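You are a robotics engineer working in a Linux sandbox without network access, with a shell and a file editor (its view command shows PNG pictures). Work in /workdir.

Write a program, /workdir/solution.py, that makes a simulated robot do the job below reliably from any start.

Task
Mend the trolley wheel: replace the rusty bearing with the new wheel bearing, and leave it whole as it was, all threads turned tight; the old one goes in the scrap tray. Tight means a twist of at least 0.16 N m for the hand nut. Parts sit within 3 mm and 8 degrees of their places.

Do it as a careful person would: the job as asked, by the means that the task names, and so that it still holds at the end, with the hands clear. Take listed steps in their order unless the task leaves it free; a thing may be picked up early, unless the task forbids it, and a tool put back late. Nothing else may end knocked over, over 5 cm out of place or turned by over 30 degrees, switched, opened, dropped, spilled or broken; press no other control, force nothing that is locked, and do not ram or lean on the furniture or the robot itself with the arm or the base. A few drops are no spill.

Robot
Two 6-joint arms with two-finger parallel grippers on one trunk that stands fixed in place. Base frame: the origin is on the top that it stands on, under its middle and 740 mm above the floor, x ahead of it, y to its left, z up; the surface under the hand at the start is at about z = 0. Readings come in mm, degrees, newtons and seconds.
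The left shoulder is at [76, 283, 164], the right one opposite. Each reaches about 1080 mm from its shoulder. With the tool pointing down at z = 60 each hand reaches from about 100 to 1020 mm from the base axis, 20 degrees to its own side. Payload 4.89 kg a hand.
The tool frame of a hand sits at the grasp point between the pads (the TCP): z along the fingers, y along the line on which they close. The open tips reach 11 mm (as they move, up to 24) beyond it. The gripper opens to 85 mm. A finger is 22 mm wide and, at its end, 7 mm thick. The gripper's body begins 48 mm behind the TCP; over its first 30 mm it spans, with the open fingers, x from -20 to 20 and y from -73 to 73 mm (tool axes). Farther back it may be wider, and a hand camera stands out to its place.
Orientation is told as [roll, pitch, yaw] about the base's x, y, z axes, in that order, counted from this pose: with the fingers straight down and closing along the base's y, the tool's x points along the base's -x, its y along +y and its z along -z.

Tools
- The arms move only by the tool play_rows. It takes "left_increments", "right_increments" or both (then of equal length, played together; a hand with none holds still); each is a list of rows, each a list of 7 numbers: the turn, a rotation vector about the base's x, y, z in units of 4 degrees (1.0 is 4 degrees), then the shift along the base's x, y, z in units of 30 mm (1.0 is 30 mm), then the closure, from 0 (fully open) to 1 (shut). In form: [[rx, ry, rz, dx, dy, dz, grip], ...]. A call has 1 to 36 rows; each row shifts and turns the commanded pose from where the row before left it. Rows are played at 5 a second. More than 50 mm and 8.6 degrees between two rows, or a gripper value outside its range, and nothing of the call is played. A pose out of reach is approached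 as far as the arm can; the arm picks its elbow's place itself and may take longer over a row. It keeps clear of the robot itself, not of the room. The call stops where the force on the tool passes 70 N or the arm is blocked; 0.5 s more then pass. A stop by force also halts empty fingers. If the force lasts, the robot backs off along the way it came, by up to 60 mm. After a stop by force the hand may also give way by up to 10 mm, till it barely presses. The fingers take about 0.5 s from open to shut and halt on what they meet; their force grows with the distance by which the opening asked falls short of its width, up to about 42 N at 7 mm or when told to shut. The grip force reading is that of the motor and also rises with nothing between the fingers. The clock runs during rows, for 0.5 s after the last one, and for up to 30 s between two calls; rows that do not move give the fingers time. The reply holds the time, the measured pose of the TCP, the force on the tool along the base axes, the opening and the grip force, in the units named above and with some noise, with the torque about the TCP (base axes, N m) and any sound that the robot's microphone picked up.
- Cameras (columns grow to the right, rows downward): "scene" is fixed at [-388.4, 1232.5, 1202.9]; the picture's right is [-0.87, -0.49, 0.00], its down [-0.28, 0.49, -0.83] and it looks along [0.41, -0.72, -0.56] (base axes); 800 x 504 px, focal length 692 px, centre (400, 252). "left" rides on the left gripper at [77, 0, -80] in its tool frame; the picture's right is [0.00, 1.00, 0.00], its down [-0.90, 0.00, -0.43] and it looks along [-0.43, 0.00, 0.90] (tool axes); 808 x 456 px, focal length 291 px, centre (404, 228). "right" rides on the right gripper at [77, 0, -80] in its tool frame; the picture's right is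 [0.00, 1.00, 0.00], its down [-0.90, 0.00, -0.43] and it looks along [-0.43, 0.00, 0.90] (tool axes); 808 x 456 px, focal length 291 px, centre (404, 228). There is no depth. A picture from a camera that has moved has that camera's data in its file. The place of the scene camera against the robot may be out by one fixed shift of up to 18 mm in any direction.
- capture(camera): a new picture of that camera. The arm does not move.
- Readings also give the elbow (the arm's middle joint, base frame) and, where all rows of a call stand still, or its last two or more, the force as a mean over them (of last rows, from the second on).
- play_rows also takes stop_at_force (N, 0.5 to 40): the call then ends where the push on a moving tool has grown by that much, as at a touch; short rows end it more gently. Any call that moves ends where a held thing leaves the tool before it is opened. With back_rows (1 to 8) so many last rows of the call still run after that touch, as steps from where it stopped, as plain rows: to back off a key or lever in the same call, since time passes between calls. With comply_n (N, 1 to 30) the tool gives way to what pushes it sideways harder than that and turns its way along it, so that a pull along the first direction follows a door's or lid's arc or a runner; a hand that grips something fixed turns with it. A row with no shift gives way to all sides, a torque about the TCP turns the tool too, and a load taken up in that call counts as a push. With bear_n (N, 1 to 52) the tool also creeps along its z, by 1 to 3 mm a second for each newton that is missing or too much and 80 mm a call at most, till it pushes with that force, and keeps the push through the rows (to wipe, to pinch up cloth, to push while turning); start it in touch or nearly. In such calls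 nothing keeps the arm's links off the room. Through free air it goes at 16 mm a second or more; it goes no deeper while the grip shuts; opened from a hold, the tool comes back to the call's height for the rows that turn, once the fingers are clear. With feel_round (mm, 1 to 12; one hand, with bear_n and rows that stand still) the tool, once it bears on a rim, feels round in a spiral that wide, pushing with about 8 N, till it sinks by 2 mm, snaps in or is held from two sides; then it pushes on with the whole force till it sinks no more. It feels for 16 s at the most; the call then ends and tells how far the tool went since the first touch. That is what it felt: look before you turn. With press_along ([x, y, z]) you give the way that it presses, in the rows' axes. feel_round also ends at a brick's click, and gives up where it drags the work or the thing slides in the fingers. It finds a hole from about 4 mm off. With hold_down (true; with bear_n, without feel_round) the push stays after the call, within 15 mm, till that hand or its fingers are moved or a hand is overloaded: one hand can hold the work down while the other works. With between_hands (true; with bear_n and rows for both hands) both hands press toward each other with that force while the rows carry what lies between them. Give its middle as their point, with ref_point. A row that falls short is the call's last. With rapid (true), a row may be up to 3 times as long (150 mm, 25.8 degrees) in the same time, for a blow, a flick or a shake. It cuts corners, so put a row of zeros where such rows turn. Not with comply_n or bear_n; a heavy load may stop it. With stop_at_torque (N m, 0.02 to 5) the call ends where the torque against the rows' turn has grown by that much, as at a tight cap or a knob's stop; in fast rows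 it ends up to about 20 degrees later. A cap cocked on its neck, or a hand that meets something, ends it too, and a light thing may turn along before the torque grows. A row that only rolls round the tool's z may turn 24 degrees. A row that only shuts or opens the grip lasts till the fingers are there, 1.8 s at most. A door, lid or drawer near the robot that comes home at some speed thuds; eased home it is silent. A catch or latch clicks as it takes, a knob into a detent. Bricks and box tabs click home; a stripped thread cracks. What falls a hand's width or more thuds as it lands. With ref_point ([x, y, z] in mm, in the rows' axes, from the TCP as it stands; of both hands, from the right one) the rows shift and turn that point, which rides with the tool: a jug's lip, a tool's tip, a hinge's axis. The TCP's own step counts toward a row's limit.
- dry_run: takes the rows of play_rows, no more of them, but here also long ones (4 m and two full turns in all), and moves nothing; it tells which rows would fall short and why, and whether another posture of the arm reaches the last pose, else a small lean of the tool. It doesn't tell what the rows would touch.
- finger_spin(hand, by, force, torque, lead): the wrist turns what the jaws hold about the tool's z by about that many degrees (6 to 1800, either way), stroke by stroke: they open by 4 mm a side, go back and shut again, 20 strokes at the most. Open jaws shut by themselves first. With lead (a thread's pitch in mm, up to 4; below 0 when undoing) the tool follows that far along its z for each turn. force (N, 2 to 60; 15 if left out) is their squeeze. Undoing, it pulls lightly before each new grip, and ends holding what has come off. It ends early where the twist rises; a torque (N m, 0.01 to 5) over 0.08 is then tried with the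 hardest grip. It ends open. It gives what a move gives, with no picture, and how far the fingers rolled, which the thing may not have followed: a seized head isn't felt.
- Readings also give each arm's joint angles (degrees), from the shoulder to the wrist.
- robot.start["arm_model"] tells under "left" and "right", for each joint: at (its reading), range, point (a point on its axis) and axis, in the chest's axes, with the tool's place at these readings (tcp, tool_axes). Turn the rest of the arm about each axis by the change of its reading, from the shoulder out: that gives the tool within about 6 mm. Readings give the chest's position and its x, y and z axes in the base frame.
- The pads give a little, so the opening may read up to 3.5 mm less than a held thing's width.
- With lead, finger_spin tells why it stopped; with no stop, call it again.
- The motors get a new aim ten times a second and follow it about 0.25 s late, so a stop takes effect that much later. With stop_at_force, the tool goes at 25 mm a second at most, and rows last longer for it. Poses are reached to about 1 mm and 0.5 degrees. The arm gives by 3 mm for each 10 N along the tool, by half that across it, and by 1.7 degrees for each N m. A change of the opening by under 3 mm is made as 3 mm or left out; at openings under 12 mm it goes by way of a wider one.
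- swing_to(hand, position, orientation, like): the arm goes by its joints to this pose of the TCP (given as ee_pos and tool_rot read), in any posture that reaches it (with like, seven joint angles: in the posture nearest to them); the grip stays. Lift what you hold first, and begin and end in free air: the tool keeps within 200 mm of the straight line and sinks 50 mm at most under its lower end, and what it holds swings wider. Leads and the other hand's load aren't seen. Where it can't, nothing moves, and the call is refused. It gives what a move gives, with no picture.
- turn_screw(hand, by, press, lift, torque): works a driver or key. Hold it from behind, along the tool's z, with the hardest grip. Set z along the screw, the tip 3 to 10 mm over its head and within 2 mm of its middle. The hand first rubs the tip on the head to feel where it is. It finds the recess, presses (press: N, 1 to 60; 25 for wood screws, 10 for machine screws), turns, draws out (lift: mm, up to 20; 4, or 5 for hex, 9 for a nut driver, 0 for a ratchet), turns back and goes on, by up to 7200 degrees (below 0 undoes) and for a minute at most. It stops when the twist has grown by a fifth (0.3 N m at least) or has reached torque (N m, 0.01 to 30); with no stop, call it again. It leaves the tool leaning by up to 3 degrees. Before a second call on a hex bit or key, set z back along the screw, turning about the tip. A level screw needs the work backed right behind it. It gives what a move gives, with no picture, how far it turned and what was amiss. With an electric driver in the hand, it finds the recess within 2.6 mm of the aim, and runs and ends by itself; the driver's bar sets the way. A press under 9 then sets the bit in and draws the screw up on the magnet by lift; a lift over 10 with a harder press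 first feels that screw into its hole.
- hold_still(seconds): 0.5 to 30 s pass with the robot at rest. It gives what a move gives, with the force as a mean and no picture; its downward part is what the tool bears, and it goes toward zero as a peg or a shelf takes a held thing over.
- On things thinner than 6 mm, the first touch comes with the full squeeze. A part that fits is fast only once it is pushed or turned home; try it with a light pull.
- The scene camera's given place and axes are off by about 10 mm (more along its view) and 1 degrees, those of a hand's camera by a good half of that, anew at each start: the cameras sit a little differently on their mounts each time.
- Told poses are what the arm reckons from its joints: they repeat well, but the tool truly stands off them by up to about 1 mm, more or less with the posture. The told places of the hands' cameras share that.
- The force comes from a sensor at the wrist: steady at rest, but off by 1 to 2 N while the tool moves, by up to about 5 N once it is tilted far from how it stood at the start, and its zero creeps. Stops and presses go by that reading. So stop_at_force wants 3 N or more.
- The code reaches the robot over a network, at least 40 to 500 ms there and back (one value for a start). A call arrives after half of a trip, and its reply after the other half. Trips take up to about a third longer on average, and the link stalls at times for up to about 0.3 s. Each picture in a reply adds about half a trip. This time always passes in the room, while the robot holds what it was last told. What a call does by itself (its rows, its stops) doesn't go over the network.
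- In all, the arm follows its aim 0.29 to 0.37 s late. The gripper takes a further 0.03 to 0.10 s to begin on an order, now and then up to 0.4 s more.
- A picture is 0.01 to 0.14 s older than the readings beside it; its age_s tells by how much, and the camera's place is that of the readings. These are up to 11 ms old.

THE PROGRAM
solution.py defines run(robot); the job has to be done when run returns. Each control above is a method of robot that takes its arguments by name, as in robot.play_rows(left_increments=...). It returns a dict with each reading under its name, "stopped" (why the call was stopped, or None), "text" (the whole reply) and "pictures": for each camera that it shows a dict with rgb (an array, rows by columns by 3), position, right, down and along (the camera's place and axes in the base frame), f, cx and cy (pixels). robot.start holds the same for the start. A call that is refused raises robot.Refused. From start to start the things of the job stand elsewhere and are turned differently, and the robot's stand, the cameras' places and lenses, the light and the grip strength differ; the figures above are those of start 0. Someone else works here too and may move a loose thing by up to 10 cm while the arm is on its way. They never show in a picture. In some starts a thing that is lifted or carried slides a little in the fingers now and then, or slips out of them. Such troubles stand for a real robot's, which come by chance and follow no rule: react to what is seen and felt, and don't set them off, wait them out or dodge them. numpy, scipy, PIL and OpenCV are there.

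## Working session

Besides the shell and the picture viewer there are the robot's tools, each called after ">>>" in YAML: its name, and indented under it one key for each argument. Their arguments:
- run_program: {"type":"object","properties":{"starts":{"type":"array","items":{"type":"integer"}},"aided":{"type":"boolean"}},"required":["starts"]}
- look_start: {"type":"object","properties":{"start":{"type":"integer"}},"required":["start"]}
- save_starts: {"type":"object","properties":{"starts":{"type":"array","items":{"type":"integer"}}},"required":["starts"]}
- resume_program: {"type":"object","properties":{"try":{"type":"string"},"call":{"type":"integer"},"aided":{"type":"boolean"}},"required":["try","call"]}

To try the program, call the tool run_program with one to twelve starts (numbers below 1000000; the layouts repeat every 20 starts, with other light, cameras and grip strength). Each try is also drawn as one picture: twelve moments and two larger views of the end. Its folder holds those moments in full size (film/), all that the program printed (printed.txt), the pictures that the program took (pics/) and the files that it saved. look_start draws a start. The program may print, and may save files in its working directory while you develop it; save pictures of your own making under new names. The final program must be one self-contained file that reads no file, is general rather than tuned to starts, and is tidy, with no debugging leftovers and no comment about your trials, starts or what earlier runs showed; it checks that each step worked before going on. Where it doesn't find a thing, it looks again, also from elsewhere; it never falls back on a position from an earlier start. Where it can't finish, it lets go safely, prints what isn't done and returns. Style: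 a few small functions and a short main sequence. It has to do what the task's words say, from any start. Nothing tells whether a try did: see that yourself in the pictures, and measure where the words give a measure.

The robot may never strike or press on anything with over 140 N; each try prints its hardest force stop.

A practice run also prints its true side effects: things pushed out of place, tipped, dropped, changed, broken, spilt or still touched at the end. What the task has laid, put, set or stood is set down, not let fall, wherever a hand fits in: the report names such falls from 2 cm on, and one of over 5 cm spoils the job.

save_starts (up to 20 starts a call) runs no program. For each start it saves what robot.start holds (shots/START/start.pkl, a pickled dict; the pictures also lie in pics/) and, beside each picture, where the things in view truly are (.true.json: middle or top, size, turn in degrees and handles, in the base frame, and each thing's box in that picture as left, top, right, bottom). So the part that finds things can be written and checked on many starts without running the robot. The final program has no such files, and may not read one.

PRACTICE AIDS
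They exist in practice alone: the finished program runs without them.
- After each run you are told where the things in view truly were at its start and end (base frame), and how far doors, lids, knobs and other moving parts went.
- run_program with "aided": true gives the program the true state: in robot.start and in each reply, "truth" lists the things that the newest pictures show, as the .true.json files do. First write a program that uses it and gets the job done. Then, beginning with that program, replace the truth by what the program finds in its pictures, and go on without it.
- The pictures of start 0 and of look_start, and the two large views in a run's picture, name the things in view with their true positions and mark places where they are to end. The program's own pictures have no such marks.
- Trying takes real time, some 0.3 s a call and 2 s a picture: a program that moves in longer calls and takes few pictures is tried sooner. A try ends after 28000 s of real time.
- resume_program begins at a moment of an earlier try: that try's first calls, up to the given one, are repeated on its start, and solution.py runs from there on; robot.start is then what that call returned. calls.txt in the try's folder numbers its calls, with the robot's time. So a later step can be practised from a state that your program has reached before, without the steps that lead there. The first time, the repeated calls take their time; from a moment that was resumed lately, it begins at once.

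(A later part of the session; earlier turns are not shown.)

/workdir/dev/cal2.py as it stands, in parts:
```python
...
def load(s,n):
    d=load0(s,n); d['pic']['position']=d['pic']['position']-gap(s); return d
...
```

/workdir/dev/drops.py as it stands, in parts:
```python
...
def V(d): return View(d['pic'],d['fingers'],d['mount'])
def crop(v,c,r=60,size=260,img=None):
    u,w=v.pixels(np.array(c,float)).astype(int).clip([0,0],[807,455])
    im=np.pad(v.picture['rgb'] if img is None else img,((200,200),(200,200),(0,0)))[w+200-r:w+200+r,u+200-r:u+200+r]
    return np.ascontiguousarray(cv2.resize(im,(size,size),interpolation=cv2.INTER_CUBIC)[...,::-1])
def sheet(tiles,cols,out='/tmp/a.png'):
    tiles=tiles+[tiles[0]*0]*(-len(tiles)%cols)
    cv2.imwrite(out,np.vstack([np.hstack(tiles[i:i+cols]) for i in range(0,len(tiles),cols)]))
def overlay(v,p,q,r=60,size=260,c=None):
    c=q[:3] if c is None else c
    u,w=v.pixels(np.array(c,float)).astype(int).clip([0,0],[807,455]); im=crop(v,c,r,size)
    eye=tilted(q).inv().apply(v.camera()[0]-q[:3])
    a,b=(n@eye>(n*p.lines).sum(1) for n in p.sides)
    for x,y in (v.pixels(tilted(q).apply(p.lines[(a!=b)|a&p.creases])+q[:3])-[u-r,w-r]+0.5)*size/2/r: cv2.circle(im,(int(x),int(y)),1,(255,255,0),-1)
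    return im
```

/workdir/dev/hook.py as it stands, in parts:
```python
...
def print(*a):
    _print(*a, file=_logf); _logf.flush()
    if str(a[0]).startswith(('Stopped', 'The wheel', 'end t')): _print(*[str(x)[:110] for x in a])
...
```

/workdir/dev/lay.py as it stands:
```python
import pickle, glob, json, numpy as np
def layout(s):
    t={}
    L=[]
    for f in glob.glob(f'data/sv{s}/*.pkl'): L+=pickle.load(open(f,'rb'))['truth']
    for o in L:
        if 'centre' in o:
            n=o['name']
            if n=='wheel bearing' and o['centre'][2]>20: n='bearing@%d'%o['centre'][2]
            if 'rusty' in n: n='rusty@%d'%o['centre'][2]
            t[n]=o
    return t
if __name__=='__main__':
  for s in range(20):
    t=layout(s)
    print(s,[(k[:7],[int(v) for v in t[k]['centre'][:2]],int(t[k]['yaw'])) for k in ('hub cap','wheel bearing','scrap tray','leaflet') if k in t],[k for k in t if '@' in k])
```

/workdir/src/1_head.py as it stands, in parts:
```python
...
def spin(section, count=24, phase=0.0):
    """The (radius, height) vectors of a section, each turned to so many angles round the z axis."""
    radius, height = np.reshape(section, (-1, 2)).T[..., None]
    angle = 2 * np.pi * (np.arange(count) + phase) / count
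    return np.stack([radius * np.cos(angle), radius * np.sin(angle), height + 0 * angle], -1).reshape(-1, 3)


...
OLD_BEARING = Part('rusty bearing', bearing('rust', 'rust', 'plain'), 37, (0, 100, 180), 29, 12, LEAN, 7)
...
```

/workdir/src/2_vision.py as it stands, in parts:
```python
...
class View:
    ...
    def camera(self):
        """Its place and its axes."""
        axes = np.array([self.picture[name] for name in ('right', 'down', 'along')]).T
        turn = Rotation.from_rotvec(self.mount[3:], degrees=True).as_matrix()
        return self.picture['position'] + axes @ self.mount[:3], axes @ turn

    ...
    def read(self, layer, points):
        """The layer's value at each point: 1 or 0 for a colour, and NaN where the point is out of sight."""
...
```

```bash
cd /workdir && cat dev/hook.py dev/build.sh; ls runs | tail -30
```

```text
# ---- development hook
import pickle as _pk, time as _time
np.set_printoptions(precision=1, suppress=True, linewidth=200)
_S = {'n': 0, 't': 0, 'drops': 0}
_print = print
_logf = open('log.txt', 'w')
DROP = 0.0
def print(*a):
    _print(*a, file=_logf); _logf.flush()
    if str(a[0]).startswith(('Stopped', 'The wheel', 'end t')): _print(*[str(x)[:110] for x in a])
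def _txt(x):
    return x.name if isinstance(x, Part) else 'grip%.0f' % x.pitch if isinstance(x, Grip) else str(x) if isinstance(x, (int, float, np.ndarray)) and np.size(x) < 6 else '_'
def _wrap(cls, name, after=None, big=False):
    f = getattr(cls, name)
    def g(self, *a, **k):
        hand = self if isinstance(self, Hand) else self.hand
        tag = name + '(' + ','.join(map(_txt, a)) + ')'
        if big: print('==', tag, 't', _S['t'], 'call', _S['n']); _S['tag'] = tag
        try: r = f(self, *a, **k)
        except Trouble as e:
            if not hasattr(e, 'told'): e.told = 1; print('  !!', tag, e, hand.pose, hand.width, 'call', _S['n'])
            raise
        if after: print('  ', tag, '->', after(self, hand, a, r))
        return r
    setattr(cls, name, g)
class _Rob:
    def __init__(s, r): s.r = r; s.start = r.start; s.Refused = r.Refused; s.dice = np.random.default_rng(int(r.start['pictures']['right']['rgb'].sum()) % 100000)
    def __getattr__(s, n):
        def call(**k):
            _S['n'] += 1; hand = _S.get('hand'); rows = k.get('right_increments')
            if n == 'play_rows' and hand and hand.grip and len(k) == 1 and len(rows) > 3 and hand.pose[2] > 30 and not (hand.grip.part is NUT and abs(rows[0][2]) > 0.5 and abs(rows[0][3]) + abs(rows[0][4]) < 0.01) and s.dice.random() < DROP * (0.5 if _S['t'] - _S.get('last drop', -99) < 150 else 1):
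                i = int(s.dice.integers(0, len(rows) - 1)); _S['drops'] += 1; _S['last drop'] = _S['t']
                print('  ** DROP', hand.grip.part.name, 'row', i, 'of', len(rows), 'from', hand.pose)
                s.r.play_rows(right_increments=rows[:i] + [r[:6] + [1 - (hand.width + 4) / 85] for r in rows[i:i + 4]]); _S['n'] += 1
                k = {'right_increments': [[0] * 6 + [rows[0][6]]]}
            r = getattr(s.r, n)(**k); _S['last'] = r
            if 'time' in r: _S['t'] = r['time']; _S['read'] = r
            if n != 'dry_run':
                for l in r['text'].splitlines():
                    if not l.startswith(('time', 'left_', 'right_', 'chest', 'right joints allow', 'left joints allow', 'head pan')) and 'as much as was asked' not in l and n != 'capture': print('      >>', _S['n'], l[:200])
            elif 'every row' not in r['text']: print('      dry:', r['text'][:120].replace('\n', ' '))
            return r
        return call
_look = Hand.look
def _l(self):
    v = _look(self); t = _S['last'].get('truth'); _S['truth'] = t
    screens = [self.turn.apply(finger_points(self.width, side)) + self.pose[:3] for side in (-1, 1)]
    if self.grip: screens.append(self.grip.part.points(self.grip.part_at(self.pose)))
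    _pk.dump({'pic': v.picture, 'fingers': screens, 'mount': v.mount.copy(), 'truth': t, 'pose': self.pose, 'width': self.width, 'tag': _S.get('tag'), 'n': _S['n']}, open('v%04d.pkl' % _S['n'], 'wb'))
    return v
Hand.look = _l
_sighting = sighting
def sighting(views, part, poses, witnesses=1):
    t0 = _time.process_time(); pose, fit = _sighting(views, part, poses, witnesses); note = ''
    c = [o for o in _S.get('truth') or [] if 'tilt' in o]
    if c:
        o = min(c, key=lambda o: np.linalg.norm(o['centre'] - pose[:3])); note = '| %s err %s tilt %s' % (o['name'], pose[:3] - o['centre'], o['tilt'])
    print('   see', _S['n'], part.name, pose, 'fit %.2f' % fit, 'v%d' % len(views), '%.1fs' % (_time.process_time() - t0), note)
    return pose, fit
def _gb(job, hand, a, r):
    b = job.bench; _S['hand'] = hand
    _pk.dump(b.__dict__ | {'poses': None}, open('bench.pkl', 'wb'))
    return b.axle, 'mount', hand.mount, 'bracket', b.bracket, 'tray', b.tray, 'leaf', b.leaflet, 'edge', b.far_edge
_st = lambda j, h, a, r: '%s %s w %s F %s' % (r, h.pose, h.width, _S['read']['right_ft_force'])
for _n in ('pick_up', 'put_on', 'set_down', 'search', 'recover'): _wrap(Job, _n, big=True)
_wrap(Job, 'map_bench', _gb); _wrap(Job, 'spot_tray', lambda j, h, a, r: j.bench.tray); _wrap(Job, 'approach', lambda j, h, a, r: (_txt(r[0]), r[0] is a[0].grip, h.pose))
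_wrap(Hand, 'feel_to', _st); _wrap(Hand, 'close', _st); _wrap(Hand, 'move')
_wrap(Job, 'tighten', lambda j, h, a, r: 'z %.1f T %.2f' % (h.pose[2], h.twist))
_run = run
def run(robot):
    _run(_Rob(robot)); print('end t', _S['t'], 'calls', _S['n'], 'test drops', _S['drops'], 'cpu %.0f' % _time.process_time())
#!/bin/sh
cd /workdir
cat src/[0-9]_*.py > solution.py
if [ "$1" != clean ]; then sed "s/^DROP = .*/DROP = ${1:-0.0}/" dev/hook.py >> solution.py; fi
python3 -m py_compile solution.py && wc -l solution.py
012_start16
012_start17
012_start18
012_start19
013_start0
014_start0
015_start0
016_start0
017_start0
017_start10
018_start1
018_start11
018_start12
018_start13
018_start2
018_start3
018_start4
018_start5
018_start6
018_start7
018_start8
018_start9
019_start14
019_start15
019_start16
019_start17
019_start18
019_start19
019_start20
019_start23
```

>>> run_program:
  starts: [1,2]
  aided: true

```text
start 1: the program ran to its end; ended at 1299 s after 714 calls; force stops 0; side effects: none; picture: runs/020_start1/film.png
truly, at the start (base frame, mm): wheel bearing middle [391.0, -49.0, 10.0], turned 136.0 degrees; wheel bearing middle [354.0, 82.0, 98.0], turned -90.0 degrees; thread guard middle [354.0, 82.0, 32.0], turned -90.0 degrees; thread guard middle [354.0, 82.0, 113.0], turned -90.0 degrees; spoked wheel middle [354.0, 82.0, 72.0], turned -90.0 degrees; axle collar middle [354.0, 82.0, 123.0], turned -90.0 degrees; hand nut middle [354.0, 82.0, 135.0], turned -90.0 degrees; hub cap middle [354.0, 82.0, 156.0], turned -90.0 degrees; scrap tray top [260.0, -102.0, 4.0], turned 37.0 degrees; leaflet middle [567.0, 0.0, 133.0], turned -83.0 degrees; light switch rocker middle [736.0, 600.0, 453.0], turned to 7.0 degrees (shut -7.0,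 open 7.0); scrap tray middle [260.0, -102.0, 15.0], turned 37.0 degrees
truly, at the end (base frame, mm): 
truly, parts that move: light switch rocker turns from -7 (shut) to 7 (open) degrees: 7 at the start, 7 to 7 on the way, 7 at the end
Stopped, as the rusty bearing does not stay put. Not done: scrap the rusty bearing, refit the new bearing, refit the spacer, refit the wheel, refit the upper bearing, re
end t 1299.2 calls 714 test drops 0 cpu 228

start 2: the program ran to its end; ended at 1002 s after 634 calls; force stops 0; side effects: none; picture: runs/020_start2/film.png
truly, at the start (base frame, mm): wheel bearing middle [243.0, -84.0, 10.0], turned 74.0 degrees; thread guard middle [204.0, 32.0, 113.0], turned -90.0 degrees; spoked wheel middle [204.0, 32.0, 72.0], turned -90.0 degrees; hand nut middle [204.0, 32.0, 135.0], turned -90.0 degrees; hub cap middle [204.0, 32.0, 156.0], turned -90.0 degrees; leaflet middle [459.0, 124.0, 133.0], turned -93.0 degrees
truly, at the end (base frame, mm): 
Stopped, as the rusty bearing is not to be found. Not done: scrap the rusty bearing, refit the new bearing, refit the spacer, refit the wheel, refit the upper bearing, re
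end t 1002.1 calls 634 test drops 0 cpu 210
```

```bash
cd /workdir && ls runs/020_start1 | head -20; cut -c1-190 runs/020_start1/log.txt | grep -v "dry:" | head -220
```

```text
bench.pkl
calls.txt
film
film.png
log.txt
pics
printed.txt
solution.py
v0005.pkl
v0008.pkl
v0011.pkl
v0014.pkl
v0018.pkl
v0021.pkl
v0025.pkl
v0028.pkl
v0032.pkl
v0035.pkl
v0039.pkl
v0042.pkl
== search(new bearing,_) t 38.4 call 35
   see 35 new bearing [390.  -48.6   9.5   0.   -6. ] fit 0.74 v10 20.9s | wheel bearing err [-1.   0.4 -0.5] tilt 0
   see 45 new bearing [390.4 -49.    9.5   0.   -1.3] fit 0.58 v3 1.3s | wheel bearing err [-0.6 -0.  -0.5] tilt 0
   map_bench(0) -> (array([353.3,  81.6]), 'mount', array([ 5.8,  3.9, -7.7, -0.6, -0.3,  0.1]), 'bracket', array([353.3,  81.6,  -1.5]), 'tray', array([ 261. , -100.4,   36.8]), 'leaf', arr
== pick_up(hub cap) t 78.8 call 45
   approach(hub cap) -> ('grip0', True, array([353.7,  82.5, 237.3,  -0.4,  -0.2]))
   see 50 hub cap [353.1  81.9 155.7   0.   -0.3] fit 0.70 v1 0.0s | hub cap err [-0.9 -0.1 -0.3] tilt 0
   feel_to([353.3  81.6 172.4   0.    0. ],4) -> False [353.6  81.2 172.6   0.1  -0.1] w 42.5 F [-0.9, -0.1, 0.3]
   close(grip0) -> None [353.5  81.5 172.8   0.1  -0.1] w 28.1 F [-0.6, 1.6, 1.5]
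      >> 53 heard: pop
   feel_to([353.5  81.5 198.9   0.1  -0.1],20) -> False [353.4  81.2 198.5   0.1  -0.1] w 28.1 F [-0.8, -0.3, -0.5]
== set_down(_,0,_) t 95.6 call 53
   feel_to([200.   68.   14.9   0.    0. ],3) -> True [199.8  68.6  26.9   0.3   0.3] w 28.1 F [-0.8, 0.0, 0.6]
   see 60 hub cap [199.5  68.4  10.2   0.   13.5] fit 0.69 v1 0.3s | hub cap err [-0.5 -0.6  0.2] tilt 0
== pick_up(hand nut) t 107.0 call 60
   approach(hand nut) -> ('grip0', True, array([352.3,  82.4, 218.1,  -0.2,  -0.2]))
   see 66 hand nut [353.2  82.5 135.5   0.   -2.2] fit 0.51 v1 0.1s | hand nut err [-0.8  0.5  0.5] tilt 0
   feel_to([353.3  81.6 153.2   0.    0. ],4) -> False [353.4  81.2 152.9   0.    0.2] w 54.0 F [-0.4, -0.8, 0.3]
   close(grip0) -> None [353.4  81.7 153.1   0.    0.4] w 40.0 F [-0.2, 1.4, 0.9]
   close(grip0) -> None [ 353.2   81.   153.4    0.  -120. ] w 40.0 F [1.9, -2.0, 1.2]
   feel_to([353.2  81.3 161.7   0.2 212. ],4) -> True [353.2  81.3 154.7   0.2 212.1] w 40.0 F [-1.2, -0.6, 0.2]
   close(grip0) -> None [ 353.9   81.8  155.4    0.1 -119.5] w 40.0 F [2.0, -2.3, 0.8]
   feel_to([354.   81.6 164.2   0.1 212.3],4) -> True [354.   81.5 157.2   0.1 212.6] w 40.0 F [0.0, -0.7, -0.3]
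   close(grip0) -> None [ 353.8   81.7  157.1    0.  -119.7] w 40.0 F [2.5, -1.7, 1.0]
   feel_to([353.6  81.5 165.7   0.2 212.5],4) -> True [353.6  81.5 158.7   0.2 212.7] w 40.0 F [-0.2, -0.4, -0.4]
   close(grip0) -> None [ 353.5   81.4  158.6    0.2 -119.4] w 39.6 F [1.6, -1.2, 0.8]
   feel_to([353.9  81.6 167.2   0.  212.3],4) -> True [353.9  81.6 160.2   0.  212.4] w 39.6 F [-1.5, -0.5, -0.3]
   close(grip0) -> None [ 353.6   81.5  160.2    0.1 -119.3] w 39.6 F [1.6, -0.8, 0.9]
   feel_to([353.6  81.6 169.   -0.1 212.4],4) -> True [353.7  81.6 162.   -0.1 212.5] w 39.6 F [0.3, -0.6, -1.1]
   close(grip0) -> None [ 353.7   81.2  161.9    0.2 -119.5] w 39.2 F [-1.0, -0.7, 1.6]
   feel_to([353.9  81.2 170.4  -0.1 212.4],4) -> True [353.7  81.2 163.5   0.  212.4] w 39.2 F [-1.3, -1.0, -0.9]
   close(grip0) -> None [ 353.9   82.   163.4    0.2 -119.7] w 38.9 F [2.8, -1.1, 0.3]
   feel_to([353.8  81.8 171.3   0.1 212.3],4) -> True [353.5  81.9 169.9   0.  212.5] w 38.9 F [0.4, -1.0, -1.1]
   close(grip0) -> None [ 353.9   81.3  164.7    0.1 -119.6] w 38.9 F [1.6, -1.9, 0.7]
   feel_to([353.4  81.2 172.4   0.1 212. ],4) -> True [353.5  81.2 165.5   0.2 212. ] w 38.9 F [-1.0, -0.9, 1.2]
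   close(grip0) -> None [ 353.4   81.9  164.7    0.1 -119.4] w 38.9 F [1.8, -1.3, 0.5]
   feel_to([353.4  81.7 172.4   0.2 212.4],4) -> False [353.3  81.9 172.7  -0.1 212.4] w 38.9 F [0.1, -0.4, -1.4]
   feel_to([353.3  81.9 197.2  -0.1 212.4],14) -> False [353.1  81.6 197.6  -0.1 212.4] w 38.9 F [0.2, 0.2, -1.1]
== set_down(_,0,_) t 232.1 call 123
   feel_to([176.  -12.   13.2   0.    0. ],3) -> True [176.1 -11.9  26.6   0.1  -0.2] w 38.9 F [-0.3, 0.0, 0.5]
   see 130 hand nut [175.7 -11.5   7.5   0.   13.6] fit 0.71 v1 0.2s | hand nut err [-0.3 -0.5 -0.5] tilt 0
== pick_up(axle collar) t 248.1 call 130
   approach(axle collar) -> ('grip0', True, array([354.5,  81.2, 209.1,   0.1,  -0.2]))
   see 135 axle collar [354.7  81.3 122.5   0.   12.8] fit 0.59 v1 0.1s | axle collar err [ 0.7 -0.7 -0.5] tilt 0
   feel_to([353.3  81.6 144.    0.    0. ],4) -> False [352.8  81.6 144.3   0.1   0.3] w 40.0 F [-0.2, -0.5, -0.1]
   close(grip0) -> None [352.7  81.6 144.2  -0.4   0.3] w 25.9 F [-0.2, -0.2, 0.3]
   feel_to([352.7  81.6 198.   -0.4   0.3],14) -> False [352.9  81.6 197.9  -0.4   0.3] w 25.9 F [-0.8, -0.5, -0.1]
== set_down(_,0,_) t 262.1 call 138
   feel_to([380. 304.  14.   0.   0.],3) -> True [380.6 304.4  26.2   0.    0.3] w 25.9 F [-0.5, 0.2, 1.2]
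   see 145 axle collar [381.2 304.8   4.5   0.  -26.8] fit 0.66 v1 0.2s | axle collar err [-0.8 -0.2 -0.5] tilt 0
== pick_up(thread guard) t 273.9 call 145
   approach(thread guard) -> ('grip0', True, array([353.1,  82.1, 192.7,   0.2,  -0.2]))
   see 150 thread guard [351.7  81.8 116.5   0.   -2. ] fit 0.60 v1 0.2s | thread guard err [-2.3 -0.2  4.5] tilt 0
   feel_to([353.3  81.6 128.4   0.    0. ],4) -> False [353.4  81.1 128.3   0.2  -0.2] w 70.0 F [-0.8, -0.2, 1.0]
   close(grip0) -> None [353.4  81.  128.7   0.1   0.2] w 56.0 F [-0.7, -0.2, 1.0]
   feel_to([353.4  81.  193.4   0.1   0.2],14) -> False [353.5  81.1 193.6   0.2   0.2] w 56.0 F [-0.6, 0.7, -0.6]
== set_down(_,0,_) t 288.6 call 153
   feel_to([ 360.  -188.     9.4    0.     0. ],3) -> True [ 360.1 -188.4   21.7    0.    -0.2] w 56.0 F [-0.2, -0.2, 1.7]
   see 160 thread guard [ 360.2 -188.1    5.5    0.     3.3] fit 0.71 v1 0.3s | thread guard err [-0.8 -0.1 -0.5] tilt 0
== pick_up(upper bearing) t 300.6 call 160
   approach(upper bearing) -> ('grip0', True, array([353.8,  81.4, 188.6,  -0.1,   0.2]))
   see 166 upper bearing [351.4  81.4 103.5   0.    7.9] fit 0.59 v1 0.3s | wheel bearing err [-2.6 -0.6  5.5] tilt 180
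   approach(upper bearing) -> ('grip0', True, array([353.7,  81.3, 195.3,  -0.1,   0.2]))
   see 170 upper bearing [352.8  81.5  99.5   0.    7.4] fit 0.59 v1 0.3s | wheel bearing err [-1.2 -0.5  1.5] tilt 180
   approach(upper bearing) -> ('grip0', True, array([352.7,  81.6, 188.5,  -0.1,  -0.3]))
   see 174 upper bearing [352.7  81.1  99.5   0.   18.8] fit 0.58 v1 0.3s | wheel bearing err [-1.3 -0.9  1.5] tilt 180
   feel_to([353.3  81.6 123.9   0.    0. ],4) -> False [353.5  81.7 124.2   0.4   0.1] w 51.7 F [-0.4, -0.3, 0.8]
   close(grip0) -> None [353.4  81.7 124.1   0.3   0.1] w 38.0 F [-0.7, 0.3, 1.1]
   feel_to([353.4  81.7 207.9   0.3   0.1],14) -> False [353.3  81.9 207.8   0.3   0.1] w 38.0 F [-1.0, 0.0, -0.7]
== set_down(_,0,_) t 324.2 call 177
   feel_to([464.  320.   23.9   0.    0. ],3) -> True [463.8 320.7  36.2   0.1  -0.3] w 38.0 F [-0.2, 0.1, 0.8]
   see 184 upper bearing [464.1 321.1   9.5   0.   16.2] fit 0.67 v1 0.5s 
== pick_up(wheel) t 336.2 call 184
   approach(wheel) -> ('grip0', True, array([353. ,  81.9, 178.9,   0.1,  -0.3]))
   see 190 wheel [353.2  82.   72.    0.   -2.2] fit 0.53 v1 0.4s 
   feel_to([353.3  81.6 113.6   0.    0. ],4) -> False [353.5  81.5 113.9   0.2   0.2] w 58.0 F [-0.7, -0.2, 0.4]
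   close(grip0) -> None [353.5  81.4 114.    0.1   0.2] w 43.9 F [-1.2, -0.6, 1.1]
   feel_to([353.5  81.4 240.6   0.1   0.2],14) -> False [353.2  81.5 240.3   0.2   0.2] w 43.9 F [0.1, -0.4, -2.7]
== set_down(_,0,_) t 355.6 call 193
   feel_to([ 412.  -384.    56.6    0.     0. ],3) -> True [ 412.1 -384.5   68.8    0.    -0.3] w 43.9 F [-0.8, 0.3, -1.7]
   see 200 wheel [ 412.4 -384.2   27.     0.   -16.5] fit 0.58 v1 0.7s 
== pick_up(spacer) t 369.2 call 200
   approach(spacer) -> ('grip-33', True, array([353.1,  71.3, 159.7, -33.2,  90.2]))
   see 206 spacer [353.4  79.5  72.    0.   15.8] fit 0.55 v1 0.1s 
   feel_to([353.3  71.7  94.5 -33.   90. ],4) -> False [353.4  71.8  94.7 -32.9  89.9] w 36.4 F [1.6, 0.6, 2.6]
   close(grip-33) -> None [353.5  71.8  94.8 -32.9  89.9] w 22.0 F [1.9, 0.5, 3.2]
   feel_to([353.5  71.8 210.5 -32.9  89.9],14) -> False [353.4  71.9 210.  -32.9  89.9] w 22.0 F [2.1, 1.3, 1.1]
== set_down(_,0,_) t 389.4 call 209
   feel_to([224.  118.2  26.5 -33.   90. ],3) -> True [224.4 118.8  38.7 -33.4  90.1] w 22.0 F [2.1, 1.4, 3.9]
   see 226 spacer [224.3 127.7  16.    0.  -17.8] fit 0.72 v1 0.3s 
== pick_up(rusty bearing) t 402.3 call 226
   approach(rusty bearing) -> ('grip-33', True, array([353.6,  74.7, 137.8, -32.9,  90. ]))
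   see 232 rusty bearing [353.3  81.5  46.5   0.   -1.3] fit 0.29 v1 0.1s 
  !! pick_up(rusty bearing) the rusty bearing is not where it was seen [353.6  74.7 137.8 -32.9  90. ] 42.8 call 232
== recover(rusty bearing,1) t 409.9 call 232
   feel_to([353.5  74.7 202.8 -32.8  90.3],10) -> False [353.4  74.6 202.6 -32.9  89.9] w 66.8 F [2.4, 0.8, 2.7]
== search(rusty bearing,_) t 443.1 call 258
   see 258 rusty bearing [ 198.7 -106.8   22.5  100.    33. ] fit 0.60 v7 7.9s 
   see 268 rusty bearing [ 218.9 -137.7   22.5  100.    36.1] fit 0.36 v3 1.2s 
   see 268 rusty bearing [340.9  97.5  44.5 100.  313.8] fit 0.56 v7 8.1s 
   see 283 rusty bearing [334.5  81.3  44.5 100.   26.9] fit 0.34 v3 1.2s 
   see 283 rusty bearing [367.2  72.2  44.5 100.  153.5] fit 0.55 v7 7.4s 
   see 298 rusty bearing [353.1  61.9  44.5 100.  268.8] fit 0.33 v3 1.3s 
   see 298 rusty bearing [367.6  92.7  44.5 100.  203.6] fit 0.52 v7 7.4s 
   see 313 rusty bearing [360.3  85.7  94.5   0.    5.2] fit 0.33 v3 1.2s 
   see 313 rusty bearing [334.3  77.1  44.5 100.  356.7] fit 0.48 v7 7.4s 
   see 328 rusty bearing [332.6  85.   44.5 100.  168.5] fit 0.39 v3 1.2s 
== pick_up(rusty bearing) t 596.9 call 328
   approach(rusty bearing) -> ('grip80', False, array([327.6,  85.9, 122.8, -20. , -11.3]))
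   see 334 rusty bearing [340.3  98.5  44.5 100.  104. ] fit 0.46 v1 0.5s 
   approach(rusty bearing) -> ('grip80', False, array([339. , 102.7, 122. , -20.1, -75.8]))
   see 340 rusty bearing [362.3 101.7  44.5 100.   41.6] fit 0.48 v1 0.6s 
  !! approach(rusty bearing) the rusty bearing is out of reach [339.  102.7 122.1 -20.1 -75.8] 52.0 call 345
== recover(rusty bearing,2) t 619.0 call 345
   feel_to([339.  102.7 187.1 -20.1 -75.8],10) -> False [339.2 103.  187.3 -20.  -75.8] w 76.0 F [-2.3, -1.1, -0.9]
== search(rusty bearing,_) t 651.8 call 371
   see 371 rusty bearing [ 368.3 -164.8   18.5  100.    41.3] fit 0.52 v7 6.8s 
   see 381 rusty bearing [ 378.4 -195.7   18.5  100.   334.8] fit 0.23 v3 1.0s 
   see 381 rusty bearing [ 199.7 -109.2   22.5  100.    18.6] fit 0.53 v7 6.8s 
   see 391 rusty bearing [ 217.9 -139.4   22.5  100.    38. ] fit 0.30 v3 1.1s 
   see 391 rusty bearing [366.7  71.4  44.5 100.  153.2] fit 0.51 v7 6.7s 
   see 406 rusty bearing [357.9  61.7  44.5 100.  284.3] fit 0.38 v3 1.1s 
   see 406 rusty bearing [333.2  67.8  44.5 100.  198.8] fit 0.49 v7 6.8s 
   see 421 rusty bearing [345.3  77.2 102.5   0.   20.3] fit 0.34 v3 1.1s 
   see 421 rusty bearing [ 341.4 -171.2   18.5  100.   160.7] fit 0.46 v7 6.5s 
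   see 432 rusty bearing [ 340.6 -181.4   18.5  100.   171.6] fit 0.31 v3 1.0s 
  !! search(rusty bearing,_) the rusty bearing is not to be found [ 340.9 -171.2  118.4    0.   134.8] 76.0 call 432
== recover(rusty bearing,3) t 786.7 call 432
   feel_to([ 340.9 -171.2  183.3    0.   134.8],10) -> False [ 340.7 -171.2  183.9    0.   134.8] w 84.8 F [0.3, -0.6, 0.2]
== search(rusty bearing,_) t 824.5 call 458
   see 458 rusty bearing [ 362.1 -166.2   18.5  100.    69.4] fit 0.60 v7 6.0s 
   see 468 rusty bearing [ 364.9 -169.7   18.5  100.    75.2] fit 0.23 v3 0.9s 
   see 468 rusty bearing [365.4  66.3  44.5 100.  322.2] fit 0.57 v7 5.8s 
   see 483 rusty bearing [357.6  61.5  44.5 100.  273. ] fit 0.36 v3 1.1s 
   see 483 rusty bearing [726.4 212.   18.5 100.  296.4] fit 0.56 v7 5.8s 
   see 485 rusty bearing [735.2 240.8  18.5 100.  147.8] fit 0.54 v7 6.0s 
   see 487 rusty bearing [332.3  72.1  44.5 100.  181. ] fit 0.50 v7 5.6s 
   see 502 rusty bearing [333.   86.2  44.5 100.  167.9] fit 0.39 v3 1.0s 
== pick_up(rusty bearing) t 918.3 call 502
   approach(rusty bearing) -> ('grip80', False, array([328.9,  87.6, 122.3, -20. , -12.3]))
   see 508 rusty bearing [340.4  99.   44.5 100.  102. ] fit 0.46 v1 0.5s 
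   approach(rusty bearing) -> ('grip80', False, array([339.3, 103.2, 122.7, -20. , -78. ]))
   see 514 rusty bearing [362.5 102.2  44.5 100.   40. ] fit 0.46 v1 0.5s 
  !! approach(rusty bearing) the rusty bearing is out of reach [339.2 103.1 122.7 -20.  -78. ] 52.0 call 519
== recover(rusty bearing,4) t 940.2 call 519
   feel_to([339.3 103.1 187.7 -20.  -78. ],10) -> False [339.2 103.6 188.  -19.9 -78. ] w 76.0 F [-2.1, -0.9, -0.8]
== search(rusty bearing,_) t 973.9 call 545
   see 545 rusty bearing [ 221.8 -135.6   22.5  100.    38.2] fit 0.52 v7 6.5s 
   see 555 rusty bearing [ 199.8 -110.4   22.5  100.    32.1] fit 0.35 v3 1.0s 
   see 555 rusty bearing [368.3  73.7  44.5 100.  331.4] fit 0.53 v7 7.2s 
   see 570 rusty bearing [372.8  73.8  44.5 100.  -17.8] fit 0.35 v3 1.2s 
   see 570 rusty bearing [334.1  76.6  44.5 100.  194. ] fit 0.51 v7 7.5s 
   see 585 rusty bearing [332.5  76.3  44.5 100.  195.3] fit 0.37 v3 1.1s 
   see 585 rusty bearing [342.3  97.8  44.5 100.  311. ] fit 0.52 v7 6.9s 
   see 600 rusty bearing [333.4  86.3  44.5 100.  178.6] fit 0.33 v3 1.0s 
   see 600 rusty bearing [ 367.9 -165.2   18.5  100.    39.6] fit 0.51 v7 6.6s 
   see 611 rusty bearing [ 365.5 -170.    18.5  100.    71.8] fit 0.24 v3 1.0s 
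  !! search(rusty bearing,_) the rusty bearing is not to be found [ 367.9 -165.9  118.2   -0.1  134.9] 76.0 call 611
== recover(rusty bearing,5) t 1117.0 call 611
   feel_to([ 367.9 -165.9  183.1   -0.1  134.9],10) -> False [ 368.2 -165.9  183.7   -0.1  134.9] w 84.8 F [-0.1, -0.6, 0.2]
== search(rusty bearing,_) t 1153.2 call 637
   see 637 rusty bearing [ 196.8 -104.1   22.5  100.    42. ] fit 0.55 v7 6.7s 
   see 647 rusty bearing [ 214.8 -132.5   22.5  100.    41.7] fit 0.34 v3 1.2s 
   see 647 rusty bearing [332.8  71.3  44.5 100.  185.9] fit 0.52 v7 6.4s 
   see 662 rusty bearing [332.5  75.9  44.5 100.  202.1] fit 0.38 v3 1.2s 
   see 662 rusty bearing [366.1  67.9  44.5 100.  325. ] fit 0.53 v7 6.8s 
   see 677 rusty bearing [358.1  61.6  44.5 100.  270.1] fit 0.39 v3 1.3s 
== pick_up(rusty bearing) t 1238.6 call 677
   approach(rusty bearing) -> ('grip80', False, array([358.5,  57. , 122.5, -20. ,  90.1]))
   see 683 rusty bearing [367.7  65.6  44.5 100.  333. ] fit 0.48 v1 0.5s 
   approach(rusty bearing) -> ('grip80', False, array([372. ,  63.6, 122.1, -20. , 152.9]))
   see 689 rusty bearing [376.4  81.8  44.5 100.   31.2] fit 0.47 v1 0.5s 
   approach(rusty bearing) -> ('grip80', False, array([380.4,  83.8, 122.8, -20. , 211.2]))
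   see 695 rusty bearing [366.4 100.8  44.5 100.   85.5] fit 0.42 v1 0.5s 
   approach(rusty bearing) -> ('grip80', False, array([366.4, 105.4, 122.4, -19.9, -94.5]))
   see 704 rusty bearing [345.3 104.1  44.5 100.  132.4] fit 0.42 v1 0.5s 
   approach(rusty bearing) -> ('grip80', False, array([341.6, 108.2, 122.7, -20.2, -47.6]))
   see 710 rusty bearing [353.1 103.8  44.5 100.   62.9] fit 0.46 v1 0.5s 
  !! pick_up(rusty bearing) the rusty bearing does not stay put [341.6 108.2 122.7 -20.2 -47.6] 52.0 call 710
Stopped, as the rusty bearing does not stay put. Not done: scrap the rusty bearing, refit the new bearing, refit the spacer, refit the wheel, refit the upper bearing, refit the thread guard,
   feel_to([341.6 108.1 187.7 -20.2 -47.6],10) -> False [341.5 107.9 187.7 -20.2 -47.6] w 76.0 F [-1.6, -0.9, -0.8]
   feel_to([341.5 107.9 300.  -20.2 -47.6],10) -> False [341.2 107.7 300.  -20.2 -47.6] w 84.8 F [-1.7, -1.7, -1.1]
end t 1299.2 calls 714 test drops 0 cpu 228
```

```bash
cd /workdir && cat dev/off.py dev/drops.py; grep -n "rusty" runs/020_start2/log.txt | head -20 | cut -c1-200
```

```text
import pickle, sys, time, glob
import numpy as np
sys.path.insert(0,'/workdir/dev')
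src=''.join(open(f).read() for f in sorted(glob.glob('/workdir/src/[12]_*.py')))
exec(compile(src,'src','exec'))
from lay import layout
PARTS={p.name:p for p in (CAP,NUT,COLLAR,GUARD,TOP_BEARING,WHEEL,SPACER,NEW_BEARING,OLD_BEARING)}
np.set_printoptions(precision=1,suppress=True,linewidth=170)
exec(open('/workdir/dev/off.py').read())
import cv2
NAMES = {'hub cap': 'hub cap', 'hand nut': 'hand nut', 'axle collar': 'axle collar', 'thread guard': 'thread guard', 'upper bearing': 'wheel bearing', 'wheel': 'spoked wheel', 'spacer': 'spacer tube', 'rusty bearing': 'rusty bearing', 'new bearing': 'wheel bearing'}
def events(pattern='/workdir/runs/019_start*'):
    """(run, part name, mode, far views, near views, truth, bench)"""
    for run in sorted(glob.glob(pattern)):
        groups=[]; bench=pickle.load(open(run+'/bench.pkl','rb')); new=None
        for f in sorted(glob.glob(run+'/v*.pkl')):
            d=pickle.load(open(f,'rb')); d['file']=f
            if not d['tag']:
                for o in d['truth']:
                    if o['name']=='wheel bearing' and o['centre'][2]<15: new=np.array(o['centre'])
            if not d['tag'] or ':' not in d['tag']: continue
            kind,name,mode=d['tag'].split(':')
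            if not groups or groups[-1][1:3]!=[name,mode]: groups.append([run,name,mode,[],[],None,bench])
            groups[-1][3 if kind=='far' else 4].append(d)
            c=[o for o in d['truth'] if o['name']==NAMES[name] and not (name=='thread guard' and 30<o['centre'][2]<34 and o['tilt']>170) and not (name=='upper bearing' and np.linalg.norm(o['centre']-new)<8)]
            if c: groups[-1][5]=c[0]
        yield from groups
def V(d): return View(d['pic'],d['fingers'],d['mount'])
def crop(v,c,r=60,size=260,img=None):
    u,w=v.pixels(np.array(c,float)).astype(int).clip([0,0],[807,455])
    im=np.pad(v.picture['rgb'] if img is None else img,((200,200),(200,200),(0,0)))[w+200-r:w+200+r,u+200-r:u+200+r]
    return np.ascontiguousarray(cv2.resize(im,(size,size),interpolation=cv2.INTER_CUBIC)[...,::-1])
def sheet(tiles,cols,out='/tmp/a.png'):
    tiles=tiles+[tiles[0]*0]*(-len(tiles)%cols)
    cv2.imwrite(out,np.vstack([np.hstack(tiles[i:i+cols]) for i in range(0,len(tiles),cols)]))
def overlay(v,p,q,r=60,size=260,c=None):
    c=q[:3] if c is None else c
    u,w=v.pixels(np.array(c,float)).astype(int).clip([0,0],[807,455]); im=crop(v,c,r,size)
    eye=tilted(q).inv().apply(v.camera()[0]-q[:3])
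    a,b=(n@eye>(n*p.lines).sum(1) for n in p.sides)
    for x,y in (v.pixels(tilted(q).apply(p.lines[(a!=b)|a&p.creases])+q[:3])-[u-r,w-r]+0.5)*size/2/r: cv2.circle(im,(int(x),int(y)),1,(255,255,0),-1)
    return im
122:== pick_up(rusty bearing) t 424.3 call 273
123:   approach(rusty bearing) -> ('grip-33', True, array([203.8,  25.1, 138.2, -33. ,  89.6]))
124:   see 279 rusty bearing [203.9  30.2  48.5   0.   -1.1] fit 0.32 v1 0.1s | rusty bearing err [-0.1 -1.8  1.5] tilt 0
125:  !! pick_up(rusty bearing) the rusty bearing is not where it was seen [203.8  25.1 138.2 -33.   89.6] 43.2 call 279
126:== recover(rusty bearing,1) t 432.8 call 279
128:== search(rusty bearing,_) t 463.8 call 305
129:   see 305 rusty bearing [577.3 431.5  18.5 100.  170.7] fit 0.69 v7 6.4s | leaflet err [ 118.3  307.5 -114.5] tilt 0
148:   see 323 rusty bearing [ 567.2 -116.3   18.5  100.    66.5] fit 0.61 v7 6.5s | spacer tube err [99.2 71.7  2.5] tilt 0
149:   see 327 rusty bearing [ 537.2 -146.3    9.5    0.     0. ] fit 0.00 v1 0.0s | spacer tube err [69.2 41.7 -6.5] tilt 0
150:   see 327 rusty bearing [570.1 120.4  18.5 100.  316.5] fit 0.59 v7 7.2s | leaflet err [ 111.1   -3.6 -114.5] tilt 0
151:   see 327 rusty bearing [ 369.3 -273.5   18.5  100.    55.7] fit 0.57 v7 8.0s | thread guard err [-2.7 26.5 12.5] tilt 0
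152:   see 337 rusty bearing [ 353.1 -293.3   18.5  100.   158.7] fit 0.24 v3 1.0s 
153:   see 337 rusty bearing [192.1  14.8  44.5 100.  220.1] fit 0.55 v7 6.9s 
154:   see 352 rusty bearing [201.1  24.9  92.5   0.   20.7] fit 0.39 v3 1.1s 
155:== pick_up(rusty bearing) t 544.1 call 352
156:   approach(rusty bearing) -> ('grip-33', True, array([203.7,  25.4, 184.3, -33.1,  89.9]))
157:   see 358 rusty bearing [204.9  31.9  46.5   0.  -31.3] fit 0.34 v1 0.1s | rusty bearing err [ 0.9 -0.1 -0.5] tilt 0
158:  !! pick_up(rusty bearing) the rusty bearing is not where it was seen [203.7  25.4 184.3 -33.1  89.9] 43.2 call 358
159:== recover(rusty bearing,2) t 552.4 call 358
161:== search(rusty bearing,_) t 582.2 call 384
```

```bash
cd /workdir && cat > /tmp/t1.py <<'E'
exec(open('/workdir/dev/drops.py').read())
tiles=[]
for f,ax in (('runs/020_start1/v0232.pkl',(353.3,81.6)),('runs/020_start2/v0279.pkl',(203.8,32))):
    d=pickle.load(open(f,'rb')); v=V(d); q=np.array([*ax,46.5,0,0.])
    tiles+= [crop(v,q[:3],70,400), overlay(v,OLD_BEARING,q,70,400)]
    m=np.dstack([v.layers['rust'],v.layers['yellow'],v.layers['red']]).astype(np.uint8)*255
    tiles.append(crop(v,q[:3],70,400,m))
    print([round(float(t(v,OLD_BEARING,q[None],1.2)[0]),2) for t in (face_match,halo_match,line_match)])
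sheet(tiles,3)
E
python3 /tmp/t1.py
```

```text
[0.87, 0.61, 0.54]
[0.84, 0.61, 0.59]
```

View /tmp/a.png

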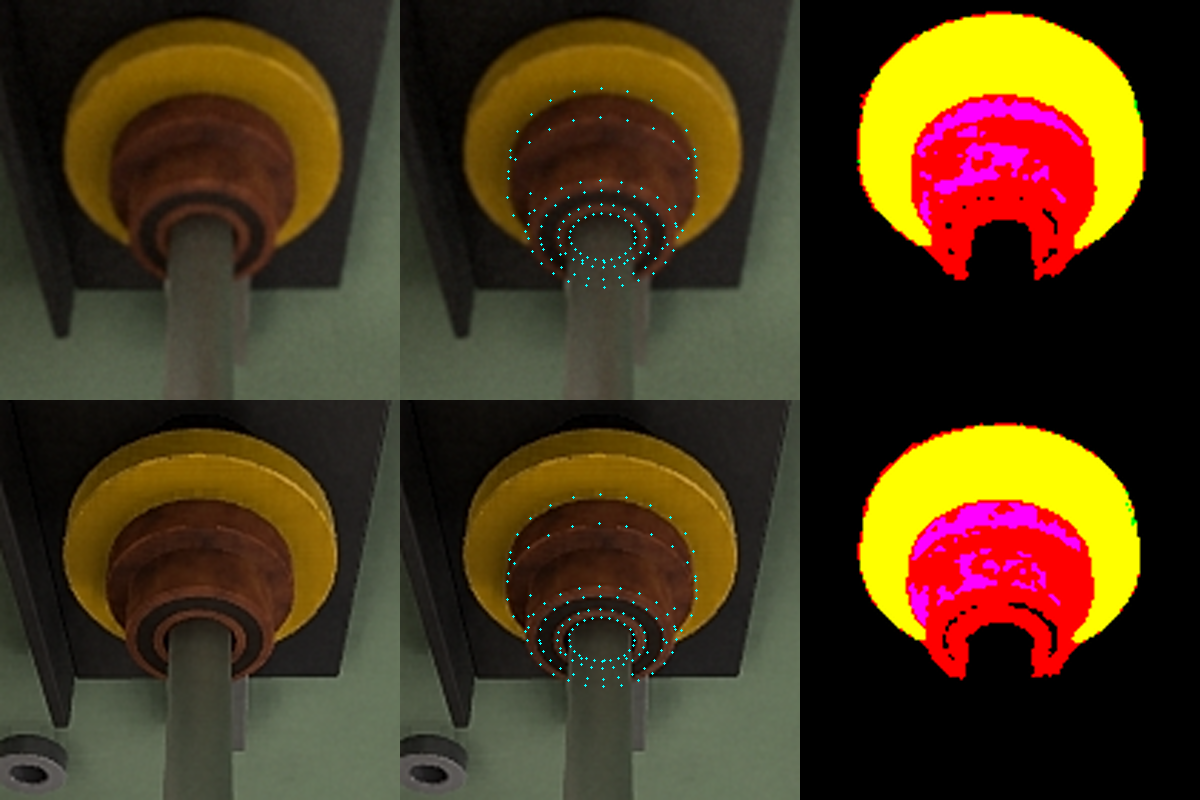

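```bash
cd /workdir && cat > /tmp/t2.py <<'E'
exec(open('/workdir/dev/drops.py').read())
import collections
S=collections.defaultdict(list)
for run in sorted(glob.glob('runs/019_*')+glob.glob('runs/020_*')+glob.glob('runs/018_*')):
    R=collections.defaultdict(list)
    for f in sorted(glob.glob(run+'/v*.pkl')):
        d=pickle.load(open(f,'rb'))
        if 'mount' not in d or not d.get('truth'): continue
        try: v=V(d)
        except Exception as e: continue
        rgb=cv2.GaussianBlur(v.picture['rgb'].astype(np.float32),(0,0),0.8); L=np.log(rgb+8)
        v.layers['c']=np.dstack([L[...,0]-L[...,1],L[...,1]-L[...,2],rgb.mean(-1)])
        for o in d['truth']:
            c=np.array(o['centre'],float)
            if np.linalg.norm(v.camera()[0]-c)>330: continue
            if o['name']=='rusty bearing' and o['tilt']<5: pts=spin([(17,-1.5),(13.5,9.5)],16)+c; key='rust'
            elif o['name']=='thread guard' and o['tilt']<5: pts=spin([(22,0.5)],16)+c; key='yellow'
            elif o['name']=='hub cap' and o['tilt']<5: pts=spin([(8,9)],16)+c; key='cap'
            elif o['name']=='scrap tray' and c[2]>10: pts=spin([(25,4)],16)+[*c[:2],0]; key='tray'
            else: continue
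            x=v.read('c',pts); x=x[np.isfinite(x[:,0])]; x=x[x[:,0]>0.1]
            if len(x): R[key].append(x)
    print(run[5:],end=' ')
    for k in ('rust','yellow','cap','tray'):
        if R[k]:
            x=np.vstack(R[k]); p=np.percentile(x,[15,50,85],axis=0)
            print('|',k,'rg %.2f %.2f %.2f gb %.2f %.2f %.2f'%(*p[:,0],*p[:,1]),end=' ')
    print()
E
python3 /tmp/t2.py
```

```text
Traceback (most recent call last):
  File "/tmp/t2.py", line 14, in <module>
    c=np.array(o['centre'],float)
               ~^^^^^^^^^^
KeyError: 'centre'
```

```bash
cd /workdir && sed -i "s/        for o in d\['truth'\]:/        for o in [o for o in d['truth'] if 'centre' in o and 'tilt' in o or o['name']=='scrap tray' and 'centre' in o]:/" /tmp/t2.py && python3 /tmp/t2.py
```

```text
018_start1 | yellow rg 0.28 0.30 0.38 gb 0.19 1.52 2.09 | cap rg 0.67 1.06 1.18 gb 0.12 0.17 0.20 | tray rg 0.87 0.96 1.04 gb 0.11 0.14 0.17 
018_start11 | rust rg 0.49 0.57 0.75 gb 0.21 0.32 0.40 | yellow rg 0.29 0.31 0.32 gb 0.90 1.75 2.20 | cap rg 0.89 1.09 1.19 gb 0.12 0.18 0.21 | tray rg 0.59 0.87 1.02 gb 0.17 0.22 0.38 
018_start12 | rust rg 0.48 0.60 0.66 gb 0.30 0.39 0.53 | yellow rg 0.31 0.33 0.35 gb 0.40 1.98 2.46 | cap rg 0.66 1.11 1.22 gb 0.15 0.20 0.23 | tray rg 0.72 0.87 1.02 gb 0.10 0.13 0.21 
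018_start13 | rust rg 0.41 0.56 0.67 gb 0.29 0.39 0.48 | yellow rg 0.29 0.31 0.32 gb 0.79 2.08 2.51 | cap rg 0.81 1.07 1.19 gb 0.16 0.22 0.25 | tray rg 0.84 0.97 1.04 gb 0.17 0.20 0.23 
018_start2 | rust rg 0.32 0.50 0.59 gb 0.24 0.35 0.50 | yellow rg 0.28 0.30 0.31 gb 0.76 1.69 2.13 | cap rg 0.73 1.12 1.20 gb 0.13 0.18 0.21 | tray rg 0.81 0.86 1.02 gb 0.11 0.12 0.17 
018_start3 | rust rg 0.52 0.61 0.75 gb 0.31 0.38 0.44 | yellow rg 0.31 0.33 0.35 gb 0.84 1.80 2.41 | cap rg 0.65 1.12 1.22 gb 0.18 0.22 0.25 | tray rg 0.82 1.01 1.09 gb 0.16 0.22 0.27 
018_start4 | rust rg 0.37 0.52 0.61 gb 0.29 0.39 0.55 | yellow rg 0.26 0.28 0.29 gb 1.08 1.93 2.34 | cap rg 0.83 1.08 1.17 gb 0.14 0.20 0.24 | tray rg 0.65 0.84 0.95 gb 0.11 0.15 0.22 
018_start5 | rust rg 0.45 0.62 0.70 gb 0.32 0.41 0.53 | yellow rg 0.29 0.36 0.38 gb 0.66 1.96 2.39 | cap rg 0.89 1.14 1.24 gb 0.19 0.24 0.28 | tray rg 0.92 1.02 1.10 gb 0.20 0.25 0.31 
018_start6 | rust rg 0.46 0.58 0.64 gb 0.30 0.39 0.50 | yellow rg 0.30 0.32 0.33 gb 1.24 2.03 2.35 | cap rg 0.72 1.13 1.23 gb 0.11 0.18 0.21 | tray rg 0.56 0.96 1.09 gb 0.08 0.20 0.27 
018_start7 | rust rg 0.29 0.51 0.59 gb 0.20 0.33 0.48 | yellow rg 0.25 0.27 0.28 gb 1.09 1.64 2.01 | cap rg 0.55 1.00 1.15 gb 0.07 0.12 0.16 | tray rg 0.59 0.81 0.90 gb 0.04 0.08 0.13 
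018_start8 | rust rg 0.27 0.54 0.63 gb 0.19 0.37 0.53 | yellow rg 0.29 0.31 0.33 gb 1.18 1.99 2.31 | cap rg 0.54 1.00 1.19 gb 0.13 0.19 0.23 | tray rg 0.64 0.90 1.03 gb 0.09 0.17 0.22 
018_start9 | rust rg 0.47 0.55 0.63 gb 0.30 0.36 0.45 | yellow rg 0.29 0.31 0.32 gb 1.23 1.92 2.27 | cap rg 0.75 1.07 1.18 gb 0.15 0.20 0.24 | tray rg 0.88 0.96 1.04 gb 0.18 0.21 0.24 
019_start14 | yellow rg 0.30 0.34 1.08 gb 0.15 1.55 2.21 | cap rg 0.94 1.13 1.21 gb 0.10 0.18 0.21 | tray rg 0.95 1.00 1.05 gb 0.16 0.19 0.21 
019_start15 | rust rg 0.33 0.51 0.55 gb 0.36 0.51 0.75 | yellow rg 0.27 0.29 0.31 gb 0.23 2.01 2.39 | cap rg 0.90 1.11 1.20 gb 0.11 0.19 0.23 | tray rg 0.76 0.85 0.93 gb 0.11 0.14 0.16 
019_start16 | rust rg 0.12 0.32 0.35 gb 0.11 1.11 2.14 | yellow rg 0.31 0.33 0.34 gb 0.68 1.99 2.33 | cap rg 0.77 1.13 1.22 gb 0.16 0.22 0.23 | tray rg 0.93 1.00 1.07 gb 0.22 0.23 0.25 
019_start17 | yellow rg 0.29 0.32 1.08 gb 0.18 1.63 2.14 | cap rg 0.87 1.14 1.20 gb 0.11 0.18 0.21 | tray rg 0.96 1.00 1.06 gb 0.18 0.20 0.22 
019_start18 | rust rg 0.11 0.15 0.36 gb 0.08 0.13 1.67 | yellow rg 0.32 0.36 0.37 gb 0.24 1.66 2.10 | cap rg 0.97 1.13 1.23 gb 0.14 0.22 0.25 | tray rg 0.99 1.07 1.12 gb 0.20 0.23 0.25 
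019_start19 | rust rg 0.11 0.21 0.47 gb 0.10 0.22 0.99 | yellow rg 0.31 0.33 0.35 gb 0.22 1.87 2.34 | cap rg 0.46 1.11 1.22 gb 0.14 0.21 0.24 | tray rg 0.75 0.94 1.02 gb 0.12 0.21 0.24 
019_start20 | yellow rg 0.30 0.32 0.34 gb 0.22 2.06 2.34 | cap rg 0.90 1.15 1.24 gb 0.11 0.19 0.21 | tray rg 0.95 1.00 1.05 gb 0.16 0.20 0.23 
019_start23 | yellow rg 0.28 0.34 0.98 gb 0.20 1.55 2.22 | cap rg 0.70 1.15 1.24 gb 0.15 0.22 0.26 | tray rg 0.83 0.96 1.05 gb 0.15 0.19 0.25 
020_start1 | yellow rg 0.28 0.31 0.76 gb 0.17 1.59 2.10 | cap rg 0.61 1.08 1.18 gb 0.12 0.18 0.21 | tray rg 0.81 0.94 1.04 gb 0.09 0.13 0.17 
020_start2 | rust rg 0.25 0.54 0.59 gb 0.32 0.40 0.89 | yellow rg 0.29 0.31 0.32 gb 0.93 1.68 2.07 | cap rg 0.94 1.11 1.17 gb 0.11 0.18 0.22 | tray rg 0.67 0.74 1.00 gb 0.08 0.10 0.18 
```

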